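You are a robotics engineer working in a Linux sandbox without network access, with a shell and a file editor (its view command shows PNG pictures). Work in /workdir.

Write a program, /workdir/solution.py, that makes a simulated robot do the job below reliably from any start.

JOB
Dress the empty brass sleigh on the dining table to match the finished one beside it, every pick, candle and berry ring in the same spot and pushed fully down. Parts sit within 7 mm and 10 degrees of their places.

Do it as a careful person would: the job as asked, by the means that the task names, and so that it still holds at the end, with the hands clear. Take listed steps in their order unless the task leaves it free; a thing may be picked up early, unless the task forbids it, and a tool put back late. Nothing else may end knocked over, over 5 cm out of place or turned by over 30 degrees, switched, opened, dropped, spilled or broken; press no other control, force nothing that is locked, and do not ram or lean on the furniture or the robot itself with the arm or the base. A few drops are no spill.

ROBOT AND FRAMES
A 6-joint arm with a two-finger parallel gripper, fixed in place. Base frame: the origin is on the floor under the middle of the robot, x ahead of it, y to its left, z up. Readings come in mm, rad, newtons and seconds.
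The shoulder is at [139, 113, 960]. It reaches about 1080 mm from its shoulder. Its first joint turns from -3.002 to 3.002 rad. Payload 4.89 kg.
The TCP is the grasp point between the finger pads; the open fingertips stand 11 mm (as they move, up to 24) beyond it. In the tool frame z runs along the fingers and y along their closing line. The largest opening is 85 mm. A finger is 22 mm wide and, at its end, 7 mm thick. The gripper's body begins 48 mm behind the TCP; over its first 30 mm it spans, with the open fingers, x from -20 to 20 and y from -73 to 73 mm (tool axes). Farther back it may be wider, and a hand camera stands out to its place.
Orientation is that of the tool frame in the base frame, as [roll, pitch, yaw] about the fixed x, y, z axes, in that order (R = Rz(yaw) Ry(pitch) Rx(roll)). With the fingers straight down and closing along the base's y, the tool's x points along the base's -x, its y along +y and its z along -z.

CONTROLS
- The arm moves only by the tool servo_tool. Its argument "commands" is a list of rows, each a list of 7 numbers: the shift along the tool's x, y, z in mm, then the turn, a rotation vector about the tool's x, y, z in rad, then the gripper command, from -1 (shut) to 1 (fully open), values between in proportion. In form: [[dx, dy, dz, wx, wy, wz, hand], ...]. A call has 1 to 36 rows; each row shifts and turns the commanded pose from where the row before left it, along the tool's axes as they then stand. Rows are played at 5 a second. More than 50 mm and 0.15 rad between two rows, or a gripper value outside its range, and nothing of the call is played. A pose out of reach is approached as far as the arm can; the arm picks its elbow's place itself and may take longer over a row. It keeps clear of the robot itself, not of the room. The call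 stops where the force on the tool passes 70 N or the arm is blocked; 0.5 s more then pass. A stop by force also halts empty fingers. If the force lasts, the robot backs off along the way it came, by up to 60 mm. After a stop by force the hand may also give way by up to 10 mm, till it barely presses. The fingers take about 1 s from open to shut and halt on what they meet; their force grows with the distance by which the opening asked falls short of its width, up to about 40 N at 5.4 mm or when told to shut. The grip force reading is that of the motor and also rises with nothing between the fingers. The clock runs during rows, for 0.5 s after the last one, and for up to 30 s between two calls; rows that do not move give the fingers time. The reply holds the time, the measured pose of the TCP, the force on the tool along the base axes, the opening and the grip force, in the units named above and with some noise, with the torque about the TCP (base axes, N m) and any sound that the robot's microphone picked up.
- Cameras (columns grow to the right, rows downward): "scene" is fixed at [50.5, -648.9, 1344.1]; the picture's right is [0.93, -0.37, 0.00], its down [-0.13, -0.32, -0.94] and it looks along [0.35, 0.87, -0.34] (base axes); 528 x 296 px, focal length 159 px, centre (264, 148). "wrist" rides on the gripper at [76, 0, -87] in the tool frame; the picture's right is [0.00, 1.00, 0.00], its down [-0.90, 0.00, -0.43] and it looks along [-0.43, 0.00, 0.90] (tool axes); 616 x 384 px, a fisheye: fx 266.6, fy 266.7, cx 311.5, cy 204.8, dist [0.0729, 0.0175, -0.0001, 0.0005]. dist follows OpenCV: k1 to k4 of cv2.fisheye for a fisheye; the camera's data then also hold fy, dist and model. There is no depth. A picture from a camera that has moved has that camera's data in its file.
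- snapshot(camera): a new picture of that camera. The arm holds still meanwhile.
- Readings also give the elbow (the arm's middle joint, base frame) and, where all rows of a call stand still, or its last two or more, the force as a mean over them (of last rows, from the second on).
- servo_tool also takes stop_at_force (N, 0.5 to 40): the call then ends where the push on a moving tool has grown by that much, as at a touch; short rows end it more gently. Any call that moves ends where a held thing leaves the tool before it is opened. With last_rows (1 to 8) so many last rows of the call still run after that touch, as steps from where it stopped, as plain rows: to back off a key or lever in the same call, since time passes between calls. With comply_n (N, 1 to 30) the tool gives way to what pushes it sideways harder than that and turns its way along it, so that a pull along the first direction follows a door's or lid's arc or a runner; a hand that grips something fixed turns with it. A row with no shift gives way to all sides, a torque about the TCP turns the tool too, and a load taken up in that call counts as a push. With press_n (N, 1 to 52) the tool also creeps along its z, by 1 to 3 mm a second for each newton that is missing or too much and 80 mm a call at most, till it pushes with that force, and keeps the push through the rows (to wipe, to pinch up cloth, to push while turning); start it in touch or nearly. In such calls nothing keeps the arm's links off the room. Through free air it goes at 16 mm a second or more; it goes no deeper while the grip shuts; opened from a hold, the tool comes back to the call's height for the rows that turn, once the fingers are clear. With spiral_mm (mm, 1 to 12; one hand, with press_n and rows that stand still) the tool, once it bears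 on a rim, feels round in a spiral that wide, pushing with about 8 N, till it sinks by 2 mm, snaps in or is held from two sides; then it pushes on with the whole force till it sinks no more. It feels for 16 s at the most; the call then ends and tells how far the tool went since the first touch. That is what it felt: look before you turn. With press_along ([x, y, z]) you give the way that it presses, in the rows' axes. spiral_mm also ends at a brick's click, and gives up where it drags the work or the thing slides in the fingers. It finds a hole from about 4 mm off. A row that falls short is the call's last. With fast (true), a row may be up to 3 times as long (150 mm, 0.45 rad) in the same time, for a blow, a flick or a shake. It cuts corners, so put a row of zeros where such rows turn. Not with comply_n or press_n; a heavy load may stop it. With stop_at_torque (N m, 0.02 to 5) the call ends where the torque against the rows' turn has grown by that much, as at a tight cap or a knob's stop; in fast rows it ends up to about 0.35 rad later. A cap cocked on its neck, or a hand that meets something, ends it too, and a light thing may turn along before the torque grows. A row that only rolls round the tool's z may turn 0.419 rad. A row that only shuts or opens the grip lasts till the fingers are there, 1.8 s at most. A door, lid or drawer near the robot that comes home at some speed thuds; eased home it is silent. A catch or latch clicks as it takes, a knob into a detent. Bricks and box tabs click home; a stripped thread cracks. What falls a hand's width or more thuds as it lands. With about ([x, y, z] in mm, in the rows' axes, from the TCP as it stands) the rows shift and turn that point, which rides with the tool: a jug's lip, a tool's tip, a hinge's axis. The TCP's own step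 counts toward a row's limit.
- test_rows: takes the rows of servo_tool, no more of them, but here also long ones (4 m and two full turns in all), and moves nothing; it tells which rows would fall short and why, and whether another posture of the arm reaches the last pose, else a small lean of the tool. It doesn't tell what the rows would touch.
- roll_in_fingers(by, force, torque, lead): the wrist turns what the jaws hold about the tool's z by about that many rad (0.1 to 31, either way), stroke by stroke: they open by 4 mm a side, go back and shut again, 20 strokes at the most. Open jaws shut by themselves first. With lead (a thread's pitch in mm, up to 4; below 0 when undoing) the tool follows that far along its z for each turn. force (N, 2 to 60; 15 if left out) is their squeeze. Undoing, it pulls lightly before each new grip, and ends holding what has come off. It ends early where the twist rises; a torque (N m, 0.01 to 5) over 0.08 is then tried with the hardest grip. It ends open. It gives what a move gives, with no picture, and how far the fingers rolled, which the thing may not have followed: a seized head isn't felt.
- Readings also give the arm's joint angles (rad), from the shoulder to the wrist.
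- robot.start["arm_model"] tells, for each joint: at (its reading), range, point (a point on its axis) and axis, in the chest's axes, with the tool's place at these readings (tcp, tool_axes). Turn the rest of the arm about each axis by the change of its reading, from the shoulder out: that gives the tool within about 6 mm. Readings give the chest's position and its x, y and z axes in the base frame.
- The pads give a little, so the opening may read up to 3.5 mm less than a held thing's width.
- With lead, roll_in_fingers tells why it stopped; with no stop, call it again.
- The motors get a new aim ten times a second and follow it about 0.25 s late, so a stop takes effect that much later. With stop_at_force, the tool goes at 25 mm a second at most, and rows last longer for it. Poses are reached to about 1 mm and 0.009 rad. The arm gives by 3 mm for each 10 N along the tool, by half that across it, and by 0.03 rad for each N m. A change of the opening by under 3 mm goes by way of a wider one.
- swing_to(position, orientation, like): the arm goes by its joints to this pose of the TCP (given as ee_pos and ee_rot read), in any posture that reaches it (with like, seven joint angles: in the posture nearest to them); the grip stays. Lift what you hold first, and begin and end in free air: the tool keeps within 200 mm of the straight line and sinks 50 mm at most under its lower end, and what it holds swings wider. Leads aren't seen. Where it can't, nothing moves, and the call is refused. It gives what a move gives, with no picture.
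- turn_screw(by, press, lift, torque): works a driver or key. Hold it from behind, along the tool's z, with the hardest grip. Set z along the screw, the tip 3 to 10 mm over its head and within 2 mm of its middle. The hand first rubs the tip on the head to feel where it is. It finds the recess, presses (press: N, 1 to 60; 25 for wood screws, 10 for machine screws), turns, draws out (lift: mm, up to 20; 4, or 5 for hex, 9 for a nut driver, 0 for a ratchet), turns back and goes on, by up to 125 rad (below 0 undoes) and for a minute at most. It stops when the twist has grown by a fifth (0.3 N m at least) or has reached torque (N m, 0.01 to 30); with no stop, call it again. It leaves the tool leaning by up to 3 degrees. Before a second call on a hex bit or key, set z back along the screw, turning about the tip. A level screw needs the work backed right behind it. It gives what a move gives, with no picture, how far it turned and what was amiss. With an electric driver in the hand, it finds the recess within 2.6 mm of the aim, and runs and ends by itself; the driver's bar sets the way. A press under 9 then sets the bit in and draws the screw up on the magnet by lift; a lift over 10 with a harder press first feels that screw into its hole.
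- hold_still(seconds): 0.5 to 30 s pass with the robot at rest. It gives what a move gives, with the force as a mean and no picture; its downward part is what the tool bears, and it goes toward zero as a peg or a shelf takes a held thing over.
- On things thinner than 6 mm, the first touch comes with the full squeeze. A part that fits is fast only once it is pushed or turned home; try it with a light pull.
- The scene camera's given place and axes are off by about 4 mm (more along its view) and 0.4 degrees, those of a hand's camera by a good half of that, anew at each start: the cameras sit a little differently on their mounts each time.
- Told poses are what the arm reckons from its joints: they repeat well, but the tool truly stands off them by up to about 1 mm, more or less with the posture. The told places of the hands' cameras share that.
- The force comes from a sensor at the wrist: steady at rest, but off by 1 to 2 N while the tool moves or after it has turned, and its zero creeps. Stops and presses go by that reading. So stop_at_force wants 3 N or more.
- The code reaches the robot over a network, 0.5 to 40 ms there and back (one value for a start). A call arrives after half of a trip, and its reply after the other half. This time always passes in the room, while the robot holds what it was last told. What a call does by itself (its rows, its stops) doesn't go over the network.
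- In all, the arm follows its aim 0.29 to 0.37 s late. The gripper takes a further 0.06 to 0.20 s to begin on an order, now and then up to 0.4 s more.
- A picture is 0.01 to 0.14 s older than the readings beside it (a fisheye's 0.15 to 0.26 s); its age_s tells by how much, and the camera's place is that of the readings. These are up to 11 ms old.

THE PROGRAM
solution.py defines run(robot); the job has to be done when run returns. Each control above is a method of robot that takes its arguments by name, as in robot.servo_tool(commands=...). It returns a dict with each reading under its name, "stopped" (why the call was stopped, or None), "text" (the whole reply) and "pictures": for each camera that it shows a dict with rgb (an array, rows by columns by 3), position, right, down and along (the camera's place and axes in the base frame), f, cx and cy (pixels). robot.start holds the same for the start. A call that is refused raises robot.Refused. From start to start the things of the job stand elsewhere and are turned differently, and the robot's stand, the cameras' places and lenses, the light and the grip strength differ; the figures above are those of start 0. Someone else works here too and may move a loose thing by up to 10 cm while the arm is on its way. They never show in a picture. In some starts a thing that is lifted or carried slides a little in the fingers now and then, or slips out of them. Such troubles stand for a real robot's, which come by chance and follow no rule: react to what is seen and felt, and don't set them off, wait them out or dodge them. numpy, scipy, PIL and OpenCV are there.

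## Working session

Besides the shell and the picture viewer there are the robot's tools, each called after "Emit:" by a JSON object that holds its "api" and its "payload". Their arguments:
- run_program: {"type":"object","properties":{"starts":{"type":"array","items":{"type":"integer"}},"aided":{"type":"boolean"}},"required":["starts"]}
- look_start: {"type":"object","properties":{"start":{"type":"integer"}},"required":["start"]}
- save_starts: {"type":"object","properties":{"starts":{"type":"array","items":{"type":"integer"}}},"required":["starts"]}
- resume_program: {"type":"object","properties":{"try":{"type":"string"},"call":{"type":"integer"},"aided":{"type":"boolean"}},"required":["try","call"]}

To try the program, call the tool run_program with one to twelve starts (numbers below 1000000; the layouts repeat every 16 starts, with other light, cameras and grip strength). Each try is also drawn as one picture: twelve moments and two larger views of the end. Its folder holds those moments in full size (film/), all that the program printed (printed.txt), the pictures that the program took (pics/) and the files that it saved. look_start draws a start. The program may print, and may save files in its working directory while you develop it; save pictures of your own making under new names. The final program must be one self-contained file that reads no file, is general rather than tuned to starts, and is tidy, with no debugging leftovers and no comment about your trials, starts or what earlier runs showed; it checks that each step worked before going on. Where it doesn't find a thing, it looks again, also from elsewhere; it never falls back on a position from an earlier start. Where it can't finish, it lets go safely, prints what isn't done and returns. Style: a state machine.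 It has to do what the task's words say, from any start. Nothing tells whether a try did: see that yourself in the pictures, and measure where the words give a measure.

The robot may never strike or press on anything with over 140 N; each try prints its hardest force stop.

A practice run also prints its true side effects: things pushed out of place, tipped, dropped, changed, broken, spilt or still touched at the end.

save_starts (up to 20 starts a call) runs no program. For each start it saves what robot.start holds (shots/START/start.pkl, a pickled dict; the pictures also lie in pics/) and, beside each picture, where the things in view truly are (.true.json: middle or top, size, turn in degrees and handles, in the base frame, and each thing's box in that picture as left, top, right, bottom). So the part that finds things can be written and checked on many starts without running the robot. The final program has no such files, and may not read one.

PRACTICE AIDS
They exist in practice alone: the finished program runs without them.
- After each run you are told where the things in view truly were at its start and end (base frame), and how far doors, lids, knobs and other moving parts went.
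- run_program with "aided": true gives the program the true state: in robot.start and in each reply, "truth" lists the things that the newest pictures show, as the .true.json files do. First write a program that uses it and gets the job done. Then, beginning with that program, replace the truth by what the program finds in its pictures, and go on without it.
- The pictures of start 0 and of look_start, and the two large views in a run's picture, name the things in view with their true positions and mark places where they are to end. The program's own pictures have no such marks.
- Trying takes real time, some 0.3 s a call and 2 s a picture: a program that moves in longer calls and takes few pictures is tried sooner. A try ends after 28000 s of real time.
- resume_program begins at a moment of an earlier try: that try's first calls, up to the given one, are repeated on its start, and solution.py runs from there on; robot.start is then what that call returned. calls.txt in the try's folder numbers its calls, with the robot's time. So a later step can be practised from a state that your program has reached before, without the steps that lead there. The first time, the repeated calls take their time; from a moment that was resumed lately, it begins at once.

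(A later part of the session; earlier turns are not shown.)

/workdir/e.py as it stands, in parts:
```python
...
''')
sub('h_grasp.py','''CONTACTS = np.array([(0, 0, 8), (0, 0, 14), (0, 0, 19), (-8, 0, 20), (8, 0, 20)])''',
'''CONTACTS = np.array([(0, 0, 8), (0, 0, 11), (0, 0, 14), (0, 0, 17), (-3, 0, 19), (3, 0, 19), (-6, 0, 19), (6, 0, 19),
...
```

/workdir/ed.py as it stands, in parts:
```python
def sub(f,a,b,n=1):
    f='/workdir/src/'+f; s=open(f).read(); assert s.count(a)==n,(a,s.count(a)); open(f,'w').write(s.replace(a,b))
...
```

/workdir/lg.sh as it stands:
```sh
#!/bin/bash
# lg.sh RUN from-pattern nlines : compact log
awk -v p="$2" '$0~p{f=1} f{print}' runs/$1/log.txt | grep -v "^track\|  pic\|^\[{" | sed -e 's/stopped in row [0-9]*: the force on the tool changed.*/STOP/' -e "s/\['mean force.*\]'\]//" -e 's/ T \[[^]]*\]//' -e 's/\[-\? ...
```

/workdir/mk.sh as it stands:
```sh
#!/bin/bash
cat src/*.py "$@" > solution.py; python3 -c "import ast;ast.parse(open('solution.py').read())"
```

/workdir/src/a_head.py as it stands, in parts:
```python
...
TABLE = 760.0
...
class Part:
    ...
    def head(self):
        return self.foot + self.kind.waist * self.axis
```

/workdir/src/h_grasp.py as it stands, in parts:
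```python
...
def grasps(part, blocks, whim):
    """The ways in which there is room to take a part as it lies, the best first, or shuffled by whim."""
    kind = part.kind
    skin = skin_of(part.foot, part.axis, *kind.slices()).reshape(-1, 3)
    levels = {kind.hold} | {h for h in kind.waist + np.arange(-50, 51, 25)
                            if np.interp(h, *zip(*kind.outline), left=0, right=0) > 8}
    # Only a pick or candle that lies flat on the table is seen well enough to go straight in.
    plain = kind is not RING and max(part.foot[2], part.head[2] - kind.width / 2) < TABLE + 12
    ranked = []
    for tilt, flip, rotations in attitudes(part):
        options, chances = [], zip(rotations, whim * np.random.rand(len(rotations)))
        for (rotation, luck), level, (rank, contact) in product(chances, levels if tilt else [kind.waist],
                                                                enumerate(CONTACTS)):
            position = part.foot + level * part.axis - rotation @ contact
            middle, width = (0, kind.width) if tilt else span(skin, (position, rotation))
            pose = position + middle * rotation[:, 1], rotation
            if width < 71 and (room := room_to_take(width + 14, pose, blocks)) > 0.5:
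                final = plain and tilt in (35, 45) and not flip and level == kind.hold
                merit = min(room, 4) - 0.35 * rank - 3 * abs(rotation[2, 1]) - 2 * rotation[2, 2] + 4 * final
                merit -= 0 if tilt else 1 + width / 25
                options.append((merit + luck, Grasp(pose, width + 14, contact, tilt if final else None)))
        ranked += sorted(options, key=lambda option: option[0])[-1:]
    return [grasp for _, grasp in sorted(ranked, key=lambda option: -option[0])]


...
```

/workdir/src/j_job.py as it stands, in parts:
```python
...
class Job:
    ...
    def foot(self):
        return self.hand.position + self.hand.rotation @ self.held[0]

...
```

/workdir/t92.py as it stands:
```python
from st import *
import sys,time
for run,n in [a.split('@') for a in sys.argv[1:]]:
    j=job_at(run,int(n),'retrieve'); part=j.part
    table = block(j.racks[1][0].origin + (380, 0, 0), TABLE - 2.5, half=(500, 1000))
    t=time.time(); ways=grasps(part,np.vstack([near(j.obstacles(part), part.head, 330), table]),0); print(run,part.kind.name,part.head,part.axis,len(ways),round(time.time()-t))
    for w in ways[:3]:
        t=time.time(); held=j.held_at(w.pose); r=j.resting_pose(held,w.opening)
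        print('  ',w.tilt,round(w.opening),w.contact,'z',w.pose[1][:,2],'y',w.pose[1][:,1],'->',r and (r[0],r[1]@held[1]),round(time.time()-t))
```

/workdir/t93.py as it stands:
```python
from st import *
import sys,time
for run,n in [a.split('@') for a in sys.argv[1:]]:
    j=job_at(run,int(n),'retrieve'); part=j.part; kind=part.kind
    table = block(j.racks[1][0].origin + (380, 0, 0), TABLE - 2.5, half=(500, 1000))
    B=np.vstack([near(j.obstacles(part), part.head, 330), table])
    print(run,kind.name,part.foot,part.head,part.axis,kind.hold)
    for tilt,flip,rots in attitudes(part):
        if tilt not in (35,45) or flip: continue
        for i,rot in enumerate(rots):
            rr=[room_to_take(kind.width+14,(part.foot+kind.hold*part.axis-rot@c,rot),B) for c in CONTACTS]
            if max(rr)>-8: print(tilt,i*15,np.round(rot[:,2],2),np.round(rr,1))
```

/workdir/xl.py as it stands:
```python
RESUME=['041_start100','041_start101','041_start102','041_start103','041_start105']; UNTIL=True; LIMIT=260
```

```bash
cd /workdir; python3 t93.py 043_start102@140 043_start102@192; cat src/g_fallen.py
```

```text
043_start102 candle cup [ 687.67 -576.07  773.5 ] [ 650.67 -576.79  773.5 ] [-1.   -0.02  0.  ] 44
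35 0 [ 0.82  0.02 -0.57] [-1.4  0.3  2.   3.8  7.4  2.4  9.8 -0.  12.  -1.1]
35 15 [ 0.82 -0.13 -0.55] [-8.1 -6.4 -4.7 -3.1  0.4 -4.3  2.8 -6.7  4.9 -7.7]
35 30 [ 0.82 -0.27 -0.5 ] [-13.1 -11.6 -10.1  -8.6  -5.5  -9.7  -3.4 -11.9  -1.4 -12.8]
35 330 [ 0.81  0.3  -0.5 ] [-13.1 -11.6 -10.1  -8.6  -5.5  -9.7  -3.4 -11.9  -1.4 -12.8]
35 345 [ 0.82  0.16 -0.55] [-8.1 -6.4 -4.7 -3.1  0.4 -4.3  2.8 -6.7  4.9 -7.7]
45 0 [ 0.71  0.01 -0.71] [-2.1 -0.   2.1  4.2  7.8  3.5  9.9  1.4 12.   0.7]
45 15 [ 0.71 -0.17 -0.68] [-8.8 -6.7 -4.7 -2.6  0.8 -3.3  2.8 -5.3  4.9 -6. ]
45 30 [ 0.71 -0.34 -0.61] [-13.7 -11.9 -10.   -8.2  -5.1  -8.8  -3.3 -10.6  -1.5 -11.3]
45 45 [ 0.72 -0.49 -0.5 ] [-16.6 -15.1 -13.6 -12.1  -9.6 -12.6  -8.1 -14.1  -6.6 -14.6]
45 315 [ 0.7   0.51 -0.5 ] [-16.6 -15.1 -13.6 -12.1  -9.6 -12.6  -8.1 -14.1  -6.6 -14.6]
45 330 [ 0.7   0.37 -0.61] [-13.7 -11.9 -10.   -8.2  -5.1  -8.8  -3.3 -10.6  -1.5 -11.3]
45 345 [ 0.7   0.2  -0.68] [-8.8 -6.7 -4.7 -2.6  0.8 -3.3  2.8 -5.3  4.9 -6. ]
043_start102 candle cup [ 676.82 -582.56  773.53] [ 645.03 -563.62  773.51] [-0.86  0.51 -0.  ] 44
35 0 [ 0.7  -0.42 -0.57] [-1.4  0.3  2.   3.8  7.4  2.4  9.8 -0.  12.  -1.1]
35 15 [ 0.63 -0.55 -0.55] [-8.1 -6.4 -4.7 -3.1  0.4 -4.3  2.8 -6.7  4.9 -7.8]
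35 30 [ 0.56 -0.67 -0.5 ] [-13.1 -11.6 -10.1  -8.6  -5.5  -9.7  -3.4 -11.9  -1.4 -12.8]
45 0 [ 0.61 -0.36 -0.71] [-2.1 -0.   2.1  4.2  7.8  3.5  9.9  1.4 12.   0.7]
45 15 [ 0.51 -0.52 -0.68] [-8.8 -6.7 -4.7 -2.6  0.8 -3.3  2.8 -5.4  4.9 -6. ]
45 30 [ 0.43 -0.67 -0.61] [-13.7 -11.9 -10.   -8.2  -5.1  -8.8  -3.3 -10.6  -1.5 -11.3]
45 45 [ 0.35 -0.79 -0.5 ] [-16.6 -15.1 -13.6 -12.1  -9.6 -12.6  -8.1 -14.1  -6.6 -14.6]
45 345 [ 0.7  -0.2  -0.68] [-8.8 -6.7 -4.7 -2.6  0.8 -3.3  2.8 -5.4  4.9 -6. ]
# ---------------------------------------------------------------- seeing a fallen part

def height_map(blocks):
    """A function that gives the top of the blocks, or of the table, under points."""
    corner, tops = np.array([400, -1100]), np.full((800, 1600), TABLE, np.float32)
    for row in blocks:
        reach = int(row[3] + np.hypot(*row[4:6])) + 1
        points = patch(at(row, 0).round(), (reach, reach), 1).reshape(-1, 3)
        cells = np.clip(points[level_gaps(points, row[None])[:, 0] < 0, :2] - corner, 0, np.array(tops.shape) - 1)
        np.maximum.at(tops, tuple(cells.astype(int).T), row[2])
    return lambda points: cv2.remap(tops, np.float32(points[..., 1::-1] - corner[::-1]), None,
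                                    cv2.INTER_NEAREST, borderValue=TABLE)


def covered(view, parts):
    """The pixels that some parts cover, with a margin."""
    mask = np.zeros(view.rgb.shape[:2], np.float32)
    for part in parts:
        for level, radius in zip(*part.kind.slices()):
            centre = part.foot + level * part.axis
            size = view.focal[0] * (radius + 3) / np.linalg.norm(centre - view.origin)
            cv2.circle(mask, view.project(centre).round().astype(int).tolist(), round(size), 1, -1)
    return mask


def mark_new(view, old, kind, ground, known, vacated):
    """The view, with the head and the stem of a part that an older view from there lacks as its colours.

    Its "ground" becomes the height at which each line of sight meets something known. The known
    parts are left out of account. In the vacated places, the colour alone counts.
    """
    rays = view.rays()
    sights = view.origin + 300 * rays
    now, then = (np.log(cv2.GaussianBlur(rgb, (0, 0), 0.7) + 10)
                 for rgb in (np.float32(view.rgb), old.sample(sights)))
    changed = ramp(np.ptp(now - then, axis=-1) + 0.4 * abs(np.mean(now - then, axis=-1)), 0.08, 0.22)
    changed = np.maximum(changed, covered(view, vacated))
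    free = view.colours["free"] * (rays @ view.axes[2] > 0.45) * (1 - covered(view, known))
    slopes, meets = rays / np.minimum(rays[..., 2:], -0.1), np.full(free.shape, TABLE, np.float32)
    for z in np.arange(TABLE + 3, 900, 4):
        meets[ground(view.origin + slopes * (z - view.origin[2])) > z] = z
    # Brass mirrors whatever is near it, so a change in it means little.
    free *= 1 - 0.85 * cv2.dilate(old.sample(sights, old.colours["gold"]), np.ones((5, 5)))
    head = changed * view.colours[kind.colour]
    if other := {REINDEER: "silver", POINSETTIA: "wreath"}.get(kind):
        unclipped = view.rgb[..., 1] < 245
        head += changed * view.colours[other] * (1 - old.sample(sights, old.colours[other])) * unclipped
    bridged = cv2.morphologyEx(head, cv2.MORPH_CLOSE, disc(15 if kind is RING else 5))
    head = np.maximum(head, binary_fill_holes(bridged > 0.5))
    head = cv2.morphologyEx(head, cv2.MORPH_OPEN, disc(9))
    thin = cv2.morphologyEx(abs(now - then).max(axis=-1), cv2.MORPH_TOPHAT, disc(13))
    stem = ramp(thin, 0.06, 0.2) * (1 - cv2.dilate(head, disc(3))) * (1 - view.colours["silver"])
    marked = copy(view)
    marked.colours = {"head": head * free, "stem": stem * free, "free": free, "ground": meets}
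    return marked


def axis_frame(heading, pitch):
    """A rotation whose z points toward a heading and so far above the level."""
    return turn(heading) @ Rotation.from_euler("y", 90 - pitch, degrees=True).as_matrix()


def overlap(view, kind, rims):
    """The pixels of a part, given as its rims, that a view bears out, less those that it speaks against."""
    pixels = view.project(rims)
    low = np.clip(pixels.min(axis=(0, 1)).astype(int), 0, np.array(view.rgb.shape[1::-1]) - 1)
    window = tuple(slice(a, max(a, int(b)) + 2) for a, b in zip(low[::-1], pixels.max(axis=(0, 1))[::-1]))
    head, stem, free, ground = (view.colours[name][window] for name in ("head", "stem", "free", "ground"))
    tops = np.zeros((2, *free.shape), np.float32)
    fine = ((pixels - low) * 16).astype(np.int32)
    for i, (_, radius) in enumerate(kind.outline[1:]):
        cv2.fillConvexPoly(tops[int(radius == 3)], cv2.convexHull(np.concatenate(fine[i:i + 2])),
                           rims[i:i + 2, :, 2].mean() + radius / 2, shift=4)
    on_head, on_stem = tops > ground - 3
    return (head - 0.35 * free)[on_head].sum() + 2 * (stem - 0.25 * free)[on_stem & ~on_head].sum()


def fit_fallen(views, kind, ground, spot):
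    """The best fit of a part whose head is near a spot: its score and the Part."""
    form = REINDEER_BODY if kind is REINDEER else kind
    levels, radii = np.array(form.outline).T
    around = np.radians(np.arange(0, 360, 30))
    shape = np.dstack([np.outer(radii, np.cos(around)), np.outer(radii, np.sin(around)),
                       np.outer(levels - form.waist, np.ones(12))])
    area = 2 * np.trapezoid(radii, levels) * sum((v.focal[0] / np.linalg.norm(v.origin - spot)) ** 2 for v in views)

    def rims_at(pose):
        return pose[:3] + shape @ axis_frame(*pose[3:]).T

    def misfit(pose):
        rims = rims_at(pose)
        sunk = np.clip(ground(rims) - rims[..., 2], 0, 4).mean() + max(TABLE - rims[..., 2].min(), 0)
        return 0.02 * sunk - sum(overlap(view, form, rims) for view in views) / area

    guesses = []
    for guess in sorted((np.r_[spot, heading, pitch] for pitch in range(-80, 81, 20)
                         for heading in np.arange(0, 360, 15 / np.cos(np.radians(pitch)))), key=misfit):
        if all(axis_frame(*guess[3:])[:, 2] @ axis_frame(*other[3:])[:, 2] < 0.8 for other in guesses):
            guesses.append(guess)

    def polish(guess):
        options = {"initial_simplex": guess + 8 * np.eye(6, 5), "xatol": 0.3, "fatol": 1e-3}
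        return minimize(misfit, guess, method="Nelder-Mead", options=options).x

    best = min(map(polish, guesses[:6]), key=misfit)
    best = min(map(polish, (best, best * (1, 1, 1, 1, -1) + (0, 0, 0, 180, 0))), key=misfit)
    score = -misfit(best)
    # A ring shows its tilt badly, but one that is this low lies flat.
    flat = kind is RING and best[2] - np.median(ground(rims_at(best))) < 13.5
    best[4] = 90 if flat else best[4]
    gap = np.min(rims_at(best)[..., 2] - ground(rims_at(best)))
    best[2] -= gap if abs(gap) < 7 or flat and gap > 0 else 0
    axis = axis_frame(*best[3:])[:, 2]
    axis *= -1 if kind is RING and axis[2] < 0 else 1
    return score, Part(kind, best[:3] - form.waist * axis, axis=axis, fallen=not (flat and best[2] < TABLE + 6))


def find_fallen(views, kind, ground, sleigh):
    """The part of a kind that lies anywhere in views from mark_new, or None."""
    grid = patch(at(sleigh.origin + (-70, 30, 0), 0), (170, 510), 5)
    cells = np.array([grid + z * UP for z in np.arange(TABLE, 900, 5)])
    shares = np.array([seen_share(views, "head", layer, 3) * (layer[..., 2] > ground(layer)) for layer in cells])
    shares, fits = gaussian_filter(shares, 1.3), [(0.18, None)]
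    while shares.max() > 0.25 and len(fits) < 4:
        blobs, _ = label(shares > 0.7 * shares.max())
        blob = cells[blobs == blobs[peak(shares)]]
        spot = blob.mean(axis=0)
        best_placed = sorted(views, key=lambda v: -v.sample(blob[None, :999], v.colours["head"]).sum()
                             / np.linalg.norm(v.origin - spot))
        fits.append(fit_fallen(best_placed[:6], kind, ground, spot))
        shares[:, apart(grid, spot) < 40] = 0
    return max(fits, key=lambda fit: fit[0])[1]
```

```bash
cd /workdir; python3 - <<'E'
from ed import *
sub('h_grasp.py',"max(part.foot[2], part.head[2] - kind.width / 2) < TABLE + 12","max(part.foot[2], part.head[2]) < TABLE + kind.width / 2 + 8")
E
./mk.sh; python3 t92.py 043_start102@140 043_start102@192; grep -n -E "^STATE retrieve" runs/04[245]_start*/log.txt | cut -c1-120
```

```text
043_start102 candle cup [ 650.67 -576.79  773.5 ] [-1.   -0.02  0.  ] 14 7
   45 41 [ 0  0 17] z [ 0.71  0.01 -0.71] y [ 0.02 -1.    0.  ] -> (array([ 684.42, -707.84,  790.52]), array([-0.75,  0.63,  0.17])) 3
   35 41 [ 0  0 17] z [ 0.82  0.02 -0.57] y [ 0.02 -1.    0.  ] -> (array([ 682.68, -706.38,  788.62]), array([-0.75,  0.63,  0.17])) 3
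   None 41 [ 0  0 11] z [-0. -0. -1.] y [-0.02  1.    0.  ] -> (array([ 649.91, -564.8 ,  786.21]), array([-0.85,  0.49,  0.17])) 3
043_start102 candle cup [ 645.03 -563.62  773.51] [-0.86  0.51 -0.  ] 15 7
   45 41 [ 0  0 17] z [ 0.61 -0.36 -0.71] y [-0.51 -0.86  0.  ] -> (array([ 684.42, -707.84,  790.52]), array([-0.75,  0.63,  0.17])) 4
   35 41 [ 0  0 17] z [ 0.7  -0.42 -0.57] y [-0.51 -0.86  0.  ] -> (array([ 682.68, -706.38,  788.62]), array([-0.75,  0.63,  0.17])) 3
   None 41 [ 0  0 11] z [ 0. -0. -1.] y [-0.51 -0.86  0.  ] -> (array([ 649.91, -524.03,  786.21]), array([-0.85, -0.49,  0.17])) 3
runs/042_start100/log.txt:3:STATE retrieve candle cup 7 tries 0 @ 102
runs/042_start100/log.txt:68:STATE retrieve candle cup 7 tries 0 @ 152
runs/042_start100/log.txt:134:STATE retrieve candle cup 7 tries 0 @ 204
runs/042_start100/log.txt:200:STATE retrieve candle cup 7 tries 0 @ 256
runs/042_start100/log.txt:302:STATE retrieve candle cup 10 tries 0 @ 333
runs/044_start103/log.txt:3:STATE retrieve candle cup 10 tries 0 @ 172
runs/044_start103/log.txt:68:STATE retrieve candle cup 10 tries 0 @ 224
runs/044_start103/log.txt:135:STATE retrieve candle cup 10 tries 0 @ 278
runs/044_start103/log.txt:202:STATE retrieve candle cup 10 tries 0 @ 332
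runs/044_start103/log.txt:267:STATE retrieve candle cup 10 tries 0 @ 384
runs/045_start101/log.txt:3:STATE retrieve candle cup 10 tries 0 @ 113
runs/045_start101/log.txt:66:STATE retrieve candle cup 10 tries 0 @ 163
runs/045_start101/log.txt:129:STATE retrieve candle cup 10 tries 0 @ 213
runs/045_start101/log.txt:192:STATE retrieve candle cup 10 tries 0 @ 263
runs/045_start101/log.txt:257:STATE retrieve candle cup 10 tries 0 @ 315
runs/045_start101/log.txt:320:STATE retrieve candle cup 10 tries 0 @ 365
```

```bash
cd /workdir; head -3 runs/043_start102/calls.txt; sed -n 136,143p runs/043_start102/calls.txt; grep -B3 -A1 "STATE retrieve candle cup 7 tries 0 @ 140" runs/043_start102/log.txt | cut -c1-150; grep -n "# 13[6-9]" runs/043_start102/log.txt | cut -c1-120; cat x7b.py
```

```text
1 1.2 s servo_tool
2 2.3 s servo_tool
3 4.3 s servo_tool
136 207.2 s servo_tool
137 207.3 s snapshot
138 208.9 s servo_tool
139 208.9 s snapshot
140 231.1 s servo_tool
141 232.0 s servo_tool
142 233.4 s servo_tool
143 235.0 s servo_tool
sight_part find_at_hole candle cup 0.03 [849.69, -348.38, 810.0] off 9.92
sight_part find_at_hole candle cup 0.03 [848.69, -348.88, 822.0] off 8.9
fit_fallen find_fallen candle cup 0.62 head [650.67, -576.79, 773.5] axis [-1.0, -0.02, 0.0]
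STATE retrieve candle cup 7 tries 0 @ 140
TRUE [('candle cup', [664.0, -576.0, 773.0], 90)] fit [663.17, -576.55, 773.5] 89.99
59:  # 137 look_from<search t 207.2 [618.0, -715.0, 940.6] [-3.142, 0.527, -3.135] F [-2.6, -1.4, 0.0] T [0.08, -0.42, 0
61:  # 139 look_from<search t 208.9 [664.0, -727.0, 979.7] [-3.134, 0.356, -3.14] F [-1.8, -1.7, 0.1] T [0.14, -0.33, 0.
# let go of some parts shortly after they are lifted
RNG=np.random.default_rng()
def _setup(s):
    s.todo=['candle cup','taper']+list(RNG.choice(['berry spike','fir','reindeer','cone','blue ball','gold ball','poinsettia','berry ring'],1,replace=False)); note('TODO',s.todo)
_carry=Dev.carry
def _drop(s):
    h=s.hand; k=s.part.kind
    if k.name not in s.todo or (k.count==2 and sum(q is k for q,_ in s.undone())==2 and RNG.random()<.5): return _carry(s)
    s.todo.remove(k.name)
    rotation = attitude(s.place_yaw, s.tilt)
    end = s.sleigh.place(HOLES[s.hole], s.hover_height() + 14) - rotation @ s.held[0], rotation
    balls=np.vstack([hand_balls(h.opening), part_balls(k,*s.held)])
    poses=[h.pose]+route(balls,h.pose,end,s.obstacles(s.part))
    fine=[p for a,b in zip(poses,poses[1:]) for p in path(a,b,20,.12)[1:]]
    n=RNG.integers(0,min(6,len(fine)-1)); rows=[]; now=h.pose
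    for i,p in enumerate(fine[:n+1]):
        rows.append([*(now[1].T@(p[0]-now[0])),*Rotation.from_matrix(now[1].T@p[1]).as_rotvec(),-1 if i<n else (k.width+8)/42.5-1]); now=p
    h.reply=h.robot.servo_tool(commands=[[float(x) for x in r] for r in rows]); h.grip(k.width+8)
    note('INJECT',k.name,h.position,n,len(fine)); h.move(h.position+20*UP)
    return s.dropped
Dev.setup=_setup; Dev.carry=_drop
```

```bash
cd /workdir; sed -n 149,153p runs/042_start100/calls.txt; echo; sed -n 221,225p runs/044_start103/calls.txt; echo; sed -n 160,164p runs/045_start101/calls.txt; echo "RESUME=['042_start100','043_start102','044_start103','045_start101']; UNTIL=True; LIMIT=200" > xl.py; ./mk.sh dev.py x3.py xl.py
```

```text
149 227.4 s snapshot
150 229.3 s servo_tool
151 229.3 s snapshot
152 254.5 s servo_tool
153 256.2 s servo_tool

221 310.2 s snapshot
222 312.0 s servo_tool
223 312.0 s snapshot
224 336.5 s servo_tool
225 337.3 s servo_tool

160 240.8 s snapshot
161 242.7 s servo_tool
162 242.7 s snapshot
163 264.4 s servo_tool
164 266.1 s servo_tool
```

Emit:
{"api": "resume_program", "payload": {"try": "043_start102", "call": 138}}

```text
start 102: the program ran to its end; ended at 262 s after 24 calls; force stops 0; side effects: none; picture: runs/046_start102/film.png
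truly, at the start (base frame, mm): brass sleigh middle [810.0, -288.0, 822.0], turned -86.0 degrees; poinsettia pick middle [675.0, 61.0, 797.0], turned -79.0 degrees; poinsettia pick middle [690.0, -18.0, 797.0], turned -79.0 degrees; berry spike middle [744.0, 108.0, 835.0], turned -79.0 degrees; berry spike middle [771.0, -39.0, 835.0], turned -79.0 degrees; snowy fir pick middle [818.0, 122.0, 842.0], turned -79.0 degrees; short taper middle [756.0, 35.0, 819.0], turned -79.0 degrees; short taper middle [830.0, 49.0, 819.0], turned -79.0 degrees; snowy fir pick middle [845.0, -26.0, 842.0], turned -79.0 degrees; candle cup middle [652.0, -126.0, 790.0], turned -85.0 degrees; candle cup middle [658.0, -193.0, 790.0], turned -85.0 degrees; cone pick middle [665.0, -260.0, 804.0], turned -85.0 degrees; ball pick middle [671.0, -327.0, 800.0], turned -85.0 degrees; ball pick middle [677.0, -393.0, 800.0], turned -85.0 degrees; reindeer pick middle [684.0, -462.0, 813.0], turned -85.0 degrees; berry ring middle [707.0, -537.0, 765.0], turned -88.0 degrees
truly, at the end (base frame, mm): brass sleigh middle [810.0, -288.0, 822.0], turned -86.0 degrees; poinsettia pick middle [675.0, 61.0, 797.0], turned -79.0 degrees; poinsettia pick middle [690.0, -18.0, 797.0], turned -79.0 degrees; berry spike middle [744.0, 108.0, 835.0], turned -79.0 degrees; berry spike middle [771.0, -39.0, 835.0], turned -79.0 degrees; snowy fir pick middle [818.0, 122.0, 842.0], turned -79.0 degrees; short taper middle [756.0, 35.0, 819.0], turned -79.0 degrees; short taper middle [830.0, 49.0, 819.0], turned -79.0 degrees; snowy fir pick middle [845.0, -26.0, 842.0], turned -79.0 degrees; candle cup middle [844.0, -355.0, 823.0], turned 117.0 degrees; cone pick middle [665.0, -260.0, 804.0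], turned -85.0 degrees; ball pick middle [671.0, -327.0, 800.0], turned -85.0 degrees; pick rail middle [668.0, -293.0, 772.0], turned -85.0 degrees; deer figurine middle [1064.0, -324.0, 845.0], turned 118.0 degrees; small snowy fir tree middle [1085.0, -176.0, 950.0], turned -115.0 degrees; footed jar middle [1090.0, -140.0, 829.0], turned -90.0 degrees
FAILED KeyboardInterrupt() candle cup 15 retr:e cup
```

Emit:
{"api": "resume_program", "payload": {"try": "042_start100", "call": 150}}

```text
start 100: the program ran to its end; ended at 302 s after 38 calls; force stops 0; side effects: none; picture: runs/047_start100/film.png
truly, at the start (base frame, mm): brass sleigh middle [756.0, -258.0, 822.0], turned -91.0 degrees; poinsettia pick middle [650.0, 117.0, 797.0], turned -98.0 degrees; poinsettia pick middle [639.0, 38.0, 797.0], turned -98.0 degrees; berry spike middle [730.0, 141.0, 835.0], turned -98.0 degrees; berry spike middle [709.0, -7.0, 835.0], turned -98.0 degrees; snowy fir pick middle [804.0, 131.0, 842.0], turned -98.0 degrees; short taper middle [719.0, 68.0, 819.0], turned -98.0 degrees; short taper middle [793.0, 58.0, 819.0], turned -98.0 degrees; snowy fir pick middle [784.0, -18.0, 842.0], turned -98.0 degrees; candle cup middle [652.0, -99.0, 790.0], turned -90.0 degrees; candle cup middle [652.0, -166.0, 790.0], turned -90.0 degrees; cone pick middle [652.0, -233.0, 804.0], turned -90.0 degrees; ball pick middle [652.0, -300.0, 800.0], turned -90.0 degrees; ball pick middle [653.0, -367.0, 800.0], turned -90.0 degrees; reindeer pick middle [653.0, -435.0, 813.0], turned -90.0 degrees; berry ring middle [671.0, -511.0, 765.0], turned -59.0 degrees
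truly, at the end (base frame, mm): brass sleigh middle [756.0, -258.0, 822.0], turned -91.0 degrees; poinsettia pick middle [650.0, 117.0, 797.0], turned -98.0 degrees; poinsettia pick middle [639.0, 38.0, 797.0], turned -98.0 degrees; berry spike middle [730.0, 141.0, 835.0], turned -98.0 degrees; short taper middle [719.0, 68.0, 819.0], turned -98.0 degrees; candle cup middle [652.0, -99.0, 790.0], turned -90.0 degrees; candle cup middle [783.0, -328.0, 822.0], turned -119.0 degrees; cone pick middle [652.0, -233.0, 804.0], turned -90.0 degrees; ball pick middle [652.0, -300.0, 800.0], turned -90.0 degrees; ball pick middle [653.0, -367.0, 800.0], turned -90.0 degrees; reindeer pick middle [653.0, -436.0, 813.0], turned -90.0 degrees; berry ring middle [671.0, -511.0, 765.0], turned -59.0 degrees; berry ring middle [598.0, -497.0, 765.0], turned 40.0 degrees; pick rail middle [652.0, -267.0, 772.0], turned -90.0 degrees; deer figurine middle [1014.0, -274.0, 845.0], turned 118.0 degrees; small snowy fir tree middle [1035.0, -126.0, 950.0], turned -115.0 degrees
FAILED KeyboardInterrupt() candle cup 15 retr:e cup prob:e cup
```

Emit:
{"api": "resume_program", "payload": {"try": "044_start103", "call": 222}}

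```text
start 103: the program ran to its end; ended at 464 s after 84 calls; force stops 0; side effects: none; picture: runs/048_start103/film.png
truly, at the start (base frame, mm): brass sleigh middle [857.0, -232.0, 822.0], turned -86.0 degrees; poinsettia pick middle [739.0, 65.0, 797.0], turned -99.0 degrees; berry spike middle [832.0, 165.0, 835.0], turned -99.0 degrees; berry spike middle [808.0, 18.0, 835.0], turned -99.0 degrees; snowy fir pick middle [906.0, 153.0, 842.0], turned -99.0 degrees; short taper middle [819.0, 92.0, 819.0], turned -99.0 degrees; short taper middle [893.0, 80.0, 819.0], turned -99.0 degrees; snowy fir pick middle [882.0, 5.0, 842.0], turned -99.0 degrees; candle cup middle [696.0, -109.0, 790.0], turned -88.0 degrees; candle cup middle [699.0, -176.0, 790.0], turned -88.0 degrees; cone pick middle [701.0, -243.0, 804.0], turned -88.0 degrees; ball pick middle [703.0, -310.0, 800.0], turned -88.0 degrees; ball pick middle [706.0, -377.0, 800.0], turned -88.0 degrees; reindeer pick middle [708.0, -445.0, 813.0], turned -88.0 degrees; berry ring middle [706.0, -507.0, 765.0], turned 167.0 degrees; berry ring middle [681.0, -628.0, 765.0], turned 73.0 degrees
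truly, at the end (base frame, mm): brass sleigh middle [857.0, -232.0, 822.0], turned -86.0 degrees; short taper middle [893.0, 80.0, 819.0], turned -99.0 degrees; snowy fir pick middle [882.0, 5.0, 842.0], turned -99.0 degrees; candle cup middle [879.0, -155.0, 823.0], turned 14.0 degrees; candle cup middle [890.0, -299.0, 822.0], turned -71.0 degrees; cone pick middle [701.0, -244.0, 804.0], turned -88.0 degrees; ball pick middle [703.0, -311.0, 800.0], turned -88.0 degrees; ball pick middle [706.0, -378.0, 800.0], turned -88.0 degrees; reindeer pick middle [708.0, -446.0, 813.0], turned -88.0 degrees; berry ring middle [706.0, -507.0, 765.0], turned 167.0 degrees; berry ring middle [681.0, -628.0, 765.0], turned 73.0 degrees; pick rail middle [702.0, -277.0, 772.0], turned -88.0 degrees; jar lid middle [1042.0, 0.0, 816.0], turned -10.0 degrees; pick block middle [819.0, 92.0, 774.0], turned -99.0 degrees; small snowy fir tree middle [1135.0, -126.0, 950.0], turned -115.0 degrees; footed jar middle [1140.0, -90.0, 829.0], turned -90.0 degrees
FAILED KeyboardInterrupt() candle cup 14 retr:e cup drop:e cup sear retr:e cup
```

Emit:
{"api": "resume_program", "payload": {"try": "045_start101", "call": 161}}

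```text
start 101: the program ran to its end; ended at 309 s after 35 calls; force stops 0; side effects: none; picture: runs/049_start101/film.png
truly, at the start (base frame, mm): brass sleigh middle [855.0, -216.0, 822.0], turned -102.0 degrees; poinsettia pick middle [735.0, 191.0, 797.0], turned -95.0 degrees; poinsettia pick middle [729.0, 111.0, 797.0], turned -95.0 degrees; berry spike middle [814.0, 219.0, 835.0], turned -95.0 degrees; berry spike middle [801.0, 70.0, 835.0], turned -95.0 degrees; snowy fir pick middle [889.0, 213.0, 842.0], turned -95.0 degrees; short taper middle [807.0, 145.0, 819.0], turned -95.0 degrees; short taper middle [882.0, 139.0, 819.0], turned -95.0 degrees; snowy fir pick middle [877.0, 63.0, 842.0], turned -95.0 degrees; candle cup middle [712.0, -79.0, 790.0], turned -89.0 degrees; candle cup middle [714.0, -146.0, 790.0], turned -89.0 degrees; cone pick middle [715.0, -213.0, 804.0], turned -89.0 degrees; ball pick middle [717.0, -280.0, 800.0], turned -89.0 degrees; ball pick middle [718.0, -347.0, 800.0], turned -89.0 degrees; reindeer pick middle [720.0, -415.0, 813.0], turned -89.0 degrees; berry ring middle [737.0, -492.0, 765.0], turned 57.0 degrees
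truly, at the end (base frame, mm): brass sleigh middle [855.0, -216.0, 822.0], turned -102.0 degrees; snowy fir pick middle [877.0, 63.0, 842.0], turned -95.0 degrees; candle cup middle [898.0, -148.0, 822.0], turned -166.0 degrees; candle cup middle [869.0, -289.0, 822.0], turned -99.0 degrees; cone pick middle [715.0, -213.0, 804.0], turned -89.0 degrees; ball pick middle [717.0, -280.0, 800.0], turned -89.0 degrees; ball pick middle [718.0, -347.0, 800.0], turned -89.0 degrees; reindeer pick middle [720.0, -415.0, 813.0], turned -89.0 degrees; berry ring middle [737.0, -492.0, 765.0], turned 57.0 degrees; berry ring middle [731.0, -568.0, 765.0], turned 140.0 degrees; pick rail middle [716.0, -246.0, 772.0], turned -89.0 degrees; deer figurine middle [1114.0, -224.0, 845.0], turned 118.0 degrees; jar lid middle [1042.0, 50.0, 816.0], turned -10.0 degrees; small snowy fir tree middle [1135.0, -76.0, 950.0], turned -115.0 degrees; footed jar middle [1140.0, -40.0, 829.0], turned -90.0 degrees; pick block middle [807.0, 145.0, 774.0], turned -95.0 degrees
FAILED KeyboardInterrupt() candle cup 14 retr:e cup prob:e cup
```

```bash
cd /workdir; ./lg.sh 048_start103 "STATE retrieve" 40 200; grep -n -E "^STATE|^grasps" runs/048_start103/log.txt | cut -c1-200
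```

```text
STATE retrieve candle cup 10 tries 0 @ 224
grasps retrieve 17 [(45, 41), (35, 41), (None, 41), (None, 41), (None, 41), (None, 41)] [661.33, -570.55, 785.5] [0.66, 0.25, -0.7] [0.35, -0.93, 0.0] [0, 0, 17]
  # 225 travel<rise t 319.4 [703.8, -585.8, 990.8] [0.297, -3.14] F [0.6, -1.9, -0.2] w 85.1 0.0  
  # 226 travel<rise t 320.2 [703.9, -585.9, 999.4] [0.295, -3.14] F [0.1, -1.5, -0.6] w 85.1 0.1  
  # 227 travel<rise t 321.4 [639.7, -550.1, 999.6] [0.265, -3.141] F [-0.6, -1.2, -0.1] w 85.1 0.0  
  # 228 travel<rise t 323.0 [639.8, -549.8, 1100.3] [0.257, 3.141] F [-0.4, -1.5, -1.0] w 85.1 0.1  
  # 229 grip<rise t 324.2 [640.0, -549.7, 1100.2] [0.257, -3.14] F [0.0, -1.4, -1.0] w 85.1 0.0  
  # 230 grip<retrieve t 325.9 [640.0, -549.6, 1100.2] [0.257, -3.14] F [0.0, -1.3, -1.2] w 41.3 0.0  
  # 231 travel<retrieve t 328.2 [641.3, -548.2, 825.1] [0.257, -3.14] F [0.2, -2.3, 0.7] w 41.3 0.0  
  # 232 travel<retrieve t 333.6 [634.0, -580.7, 824.8] [-0.794, 0.354] F [-1.8, -0.8, -0.5] w 41.3 0.1  
  # 233 travel<retrieve t 335.2 [635.0, -580.5, 814.1] [-0.791, 0.368] F [-0.7, 0.6, 0.0] w 41.3 0.0  
  # 234 retrieve<g t 338.2 [661.3, -571.6, 786.2] [-0.791, 0.368] F [0.1, -0.2, 0.2] w 41.3 0.0  
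  # 235 grip<close t 339.8 [661.3, -571.6, 786.2] [-0.791, 0.368] F [-0.4, -0.4, -0.1] w 24.8 29.0  
  # 236 retrieve<g t 342.2 [662.0, -570.8, 822.9] [-0.791, 0.368] F [-0.5, -0.3, 0.2] w 0.0 17.4 stopped in row 9: the held thing left the tool; the commanded pose is now the measured one ['stopped in
STATE dropped candle cup 10 tries 0 @ 236
The candle cup has slipped out.
  # 237 grip<let_go t 344.0 [662.0, -570.9, 823.0] [-0.791, 0.368] F [-0.2, -0.3, 0.3] w 32.8 0.2  
  # 238 let_go<dropped t 345.6 [661.9, -570.8, 852.6] [-0.791, 0.368] F [0.1, -0.3, -0.1] w 32.8 0.1  
STATE search candle cup 10 tries 0 @ 238
  # 239 travel<rise t 347.3 [661.7, -570.5, 1000.0] [-0.789, 0.367] F [0.6, 0.4, 0.4] w 32.8 0.0  
  # 240 travel<rise t 352.7 [639.7, -550.2, 1000.1] [0.263, -3.137] F [2.9, -0.4, 0.2] w 32.8 0.0  
  # 241 travel<rise t 354.2 [640.6, -549.4, 1099.8] [0.263, 3.14] F [2.8, -0.3, -0.5] w 32.8 0.0  
  # 242 grip<rise t 356.2 [640.6, -549.4, 1099.8] [0.263, 3.14] F [2.5, -0.3, 0.4] w 85.1 0.1  
  # 243 look_from<search t 360.2 [642.1, -50.5, 1078.7] [0.265, -3.136] F [2.9, -1.0, 0.5] w 85.1 0.1  
  # 245 look_from<search t 362.9 [639.2, -299.9, 1079.9] [0.267, 3.14] F [3.2, -1.0, 0.1] w 85.1 0.0  
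  # 247 look_from<search t 365.5 [640.0, -550.3, 1080.6] [0.267, 3.138] F [2.6, -0.6, -0.1] w 85.1 0.2  
  # 249 look_from<search t 368.2 [807.7, -379.8, 1007.8] [0.258, -3.135] F [1.8, -0.4, 0.1] w 85.1 0.1  
  # 251 look_from<search t 370.2 [807.5, -231.7, 1010.4] [0.266, 3.136] F [3.2, -0.1, -0.1] w 85.1 0.0  
  # 253 look_from<search t 372.1 [808.9, -98.7, 1009.3] [0.253, 3.136] F [2.7, -0.5, 0.2] w 85.1 0.0  
  # 255 look_from<search t 374.0 [806.6, 18.9, 1010.9] [0.266, -3.138] F [3.0, -1.0, 0.3] w 85.1 0.1  
  # 257 look_from<search t 376.0 [807.5, 160.1, 1008.9] [0.256, -3.138] F [3.2, -0.7, 0.4] w 85.1 0.1  
  # 259 look_from<search t 377.7 [800.0, 68.8, 1010.2] [0.271, -2.793] F [2.7, -0.4, 0.5] w 85.1 0.1  
  # 261 look_from<search t 379.3 [788.9, -11.4, 1010.1] [0.344, -2.791] F [3.2, -1.6, 0.2] w 85.1 0.0  
  # 263 look_from<search t 381.8 [701.7, -206.9, 979.6] [0.349, -3.142] F [2.5, -1.0, 0.4] w 85.1 0.0  
  # 265 look_from<search t 383.6 [702.8, -346.7, 980.5] [0.262, 3.138] F [2.7, -1.2, -0.1] w 85.1 0.1  
  # 267 look_from<search t 385.7 [737.5, -514.2, 980.0] [0.53, 2.792] F [2.1, -1.6, 0.1] w 85.1 0.1  
  # 269 look_from<search t 387.5 [698.4, -614.0, 940.9] [0.525, 3.14] F [2.8, -1.8, 0.3] w 85.1 0.0  
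  # 271 look_from<search t 389.4 [757.1, -630.2, 990.0] [0.295, -3.14] F [2.9, -0.5, 0.1] w 85.1 0.0  
find_rings add_rings [[707.29, -507.61, 760.0], [681.79, -629.61, 760.0]]
sight_part find_at_hole candle cup 0.0 [888.14, -163.16, 790.0] off 11.31
3:STATE retrieve candle cup 10 tries 0 @ 224
4:grasps retrieve 17 [(45, 41), (35, 41), (None, 41), (None, 41), (None, 41), (None, 41)] [661.33, -570.55, 785.5] [0.66, 0.25, -0.7] [0.35, -0.93, 0.0] [0, 0, 17]
17:STATE dropped candle cup 10 tries 0 @ 236
21:STATE search candle cup 10 tries 0 @ 238
62:STATE retrieve candle cup 10 tries 0 @ 272
63:grasps retrieve 17 [(45, 41), (35, 41), (None, 41), (None, 41), (None, 41), (None, 41)] [659.44, -573.76, 785.46] [0.7, 0.14, -0.7] [0.19, -0.98, 0.0] [0, 0, 17]
76:STATE carry candle cup 10 tries 0 tilt 45 lean [-0.5, 0.0, 0.0] held [30.27, -0.2, 49.31] @ 284
81:STATE align candle cup 10 tries 0 @ 288
85:STATE insert candle cup 10 tries 0 tilt 45 lean [-0.5, 0.0, 0.0] held [31.89, 0.73, 47.68] @ 290
89:STATE align candle cup 10 tries 1 @ 293
93:STATE insert candle cup 10 tries 1 tilt 45 lean [-0.5, 0.0, 0.0] held [32.13, 0.73, 46.28] @ 295
97:STATE align candle cup 10 tries 2 @ 298
104:STATE insert candle cup 10 tries 2 tilt 45 lean [-0.5, 0.0, 0.0] held [31.13, 0.74, 50.13] @ 302
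107:STATE release candle cup 10 tries 2 tilt 45 lean [-1.34, 0.0, 0.0] held [31.13, 0.74, 50.13] @ 304
111:STATE verify candle cup 10 tries 2 @ 307
```

```bash
cd /workdir; rm -rf src_v10; cp -r src src_v10; echo "LIMIT=1500" > xl.py; ./mk.sh dev.py x3.py xl.py; df -h . | tail -1
```

```text
/dev/vda        252G   19G   63G  23% /
```

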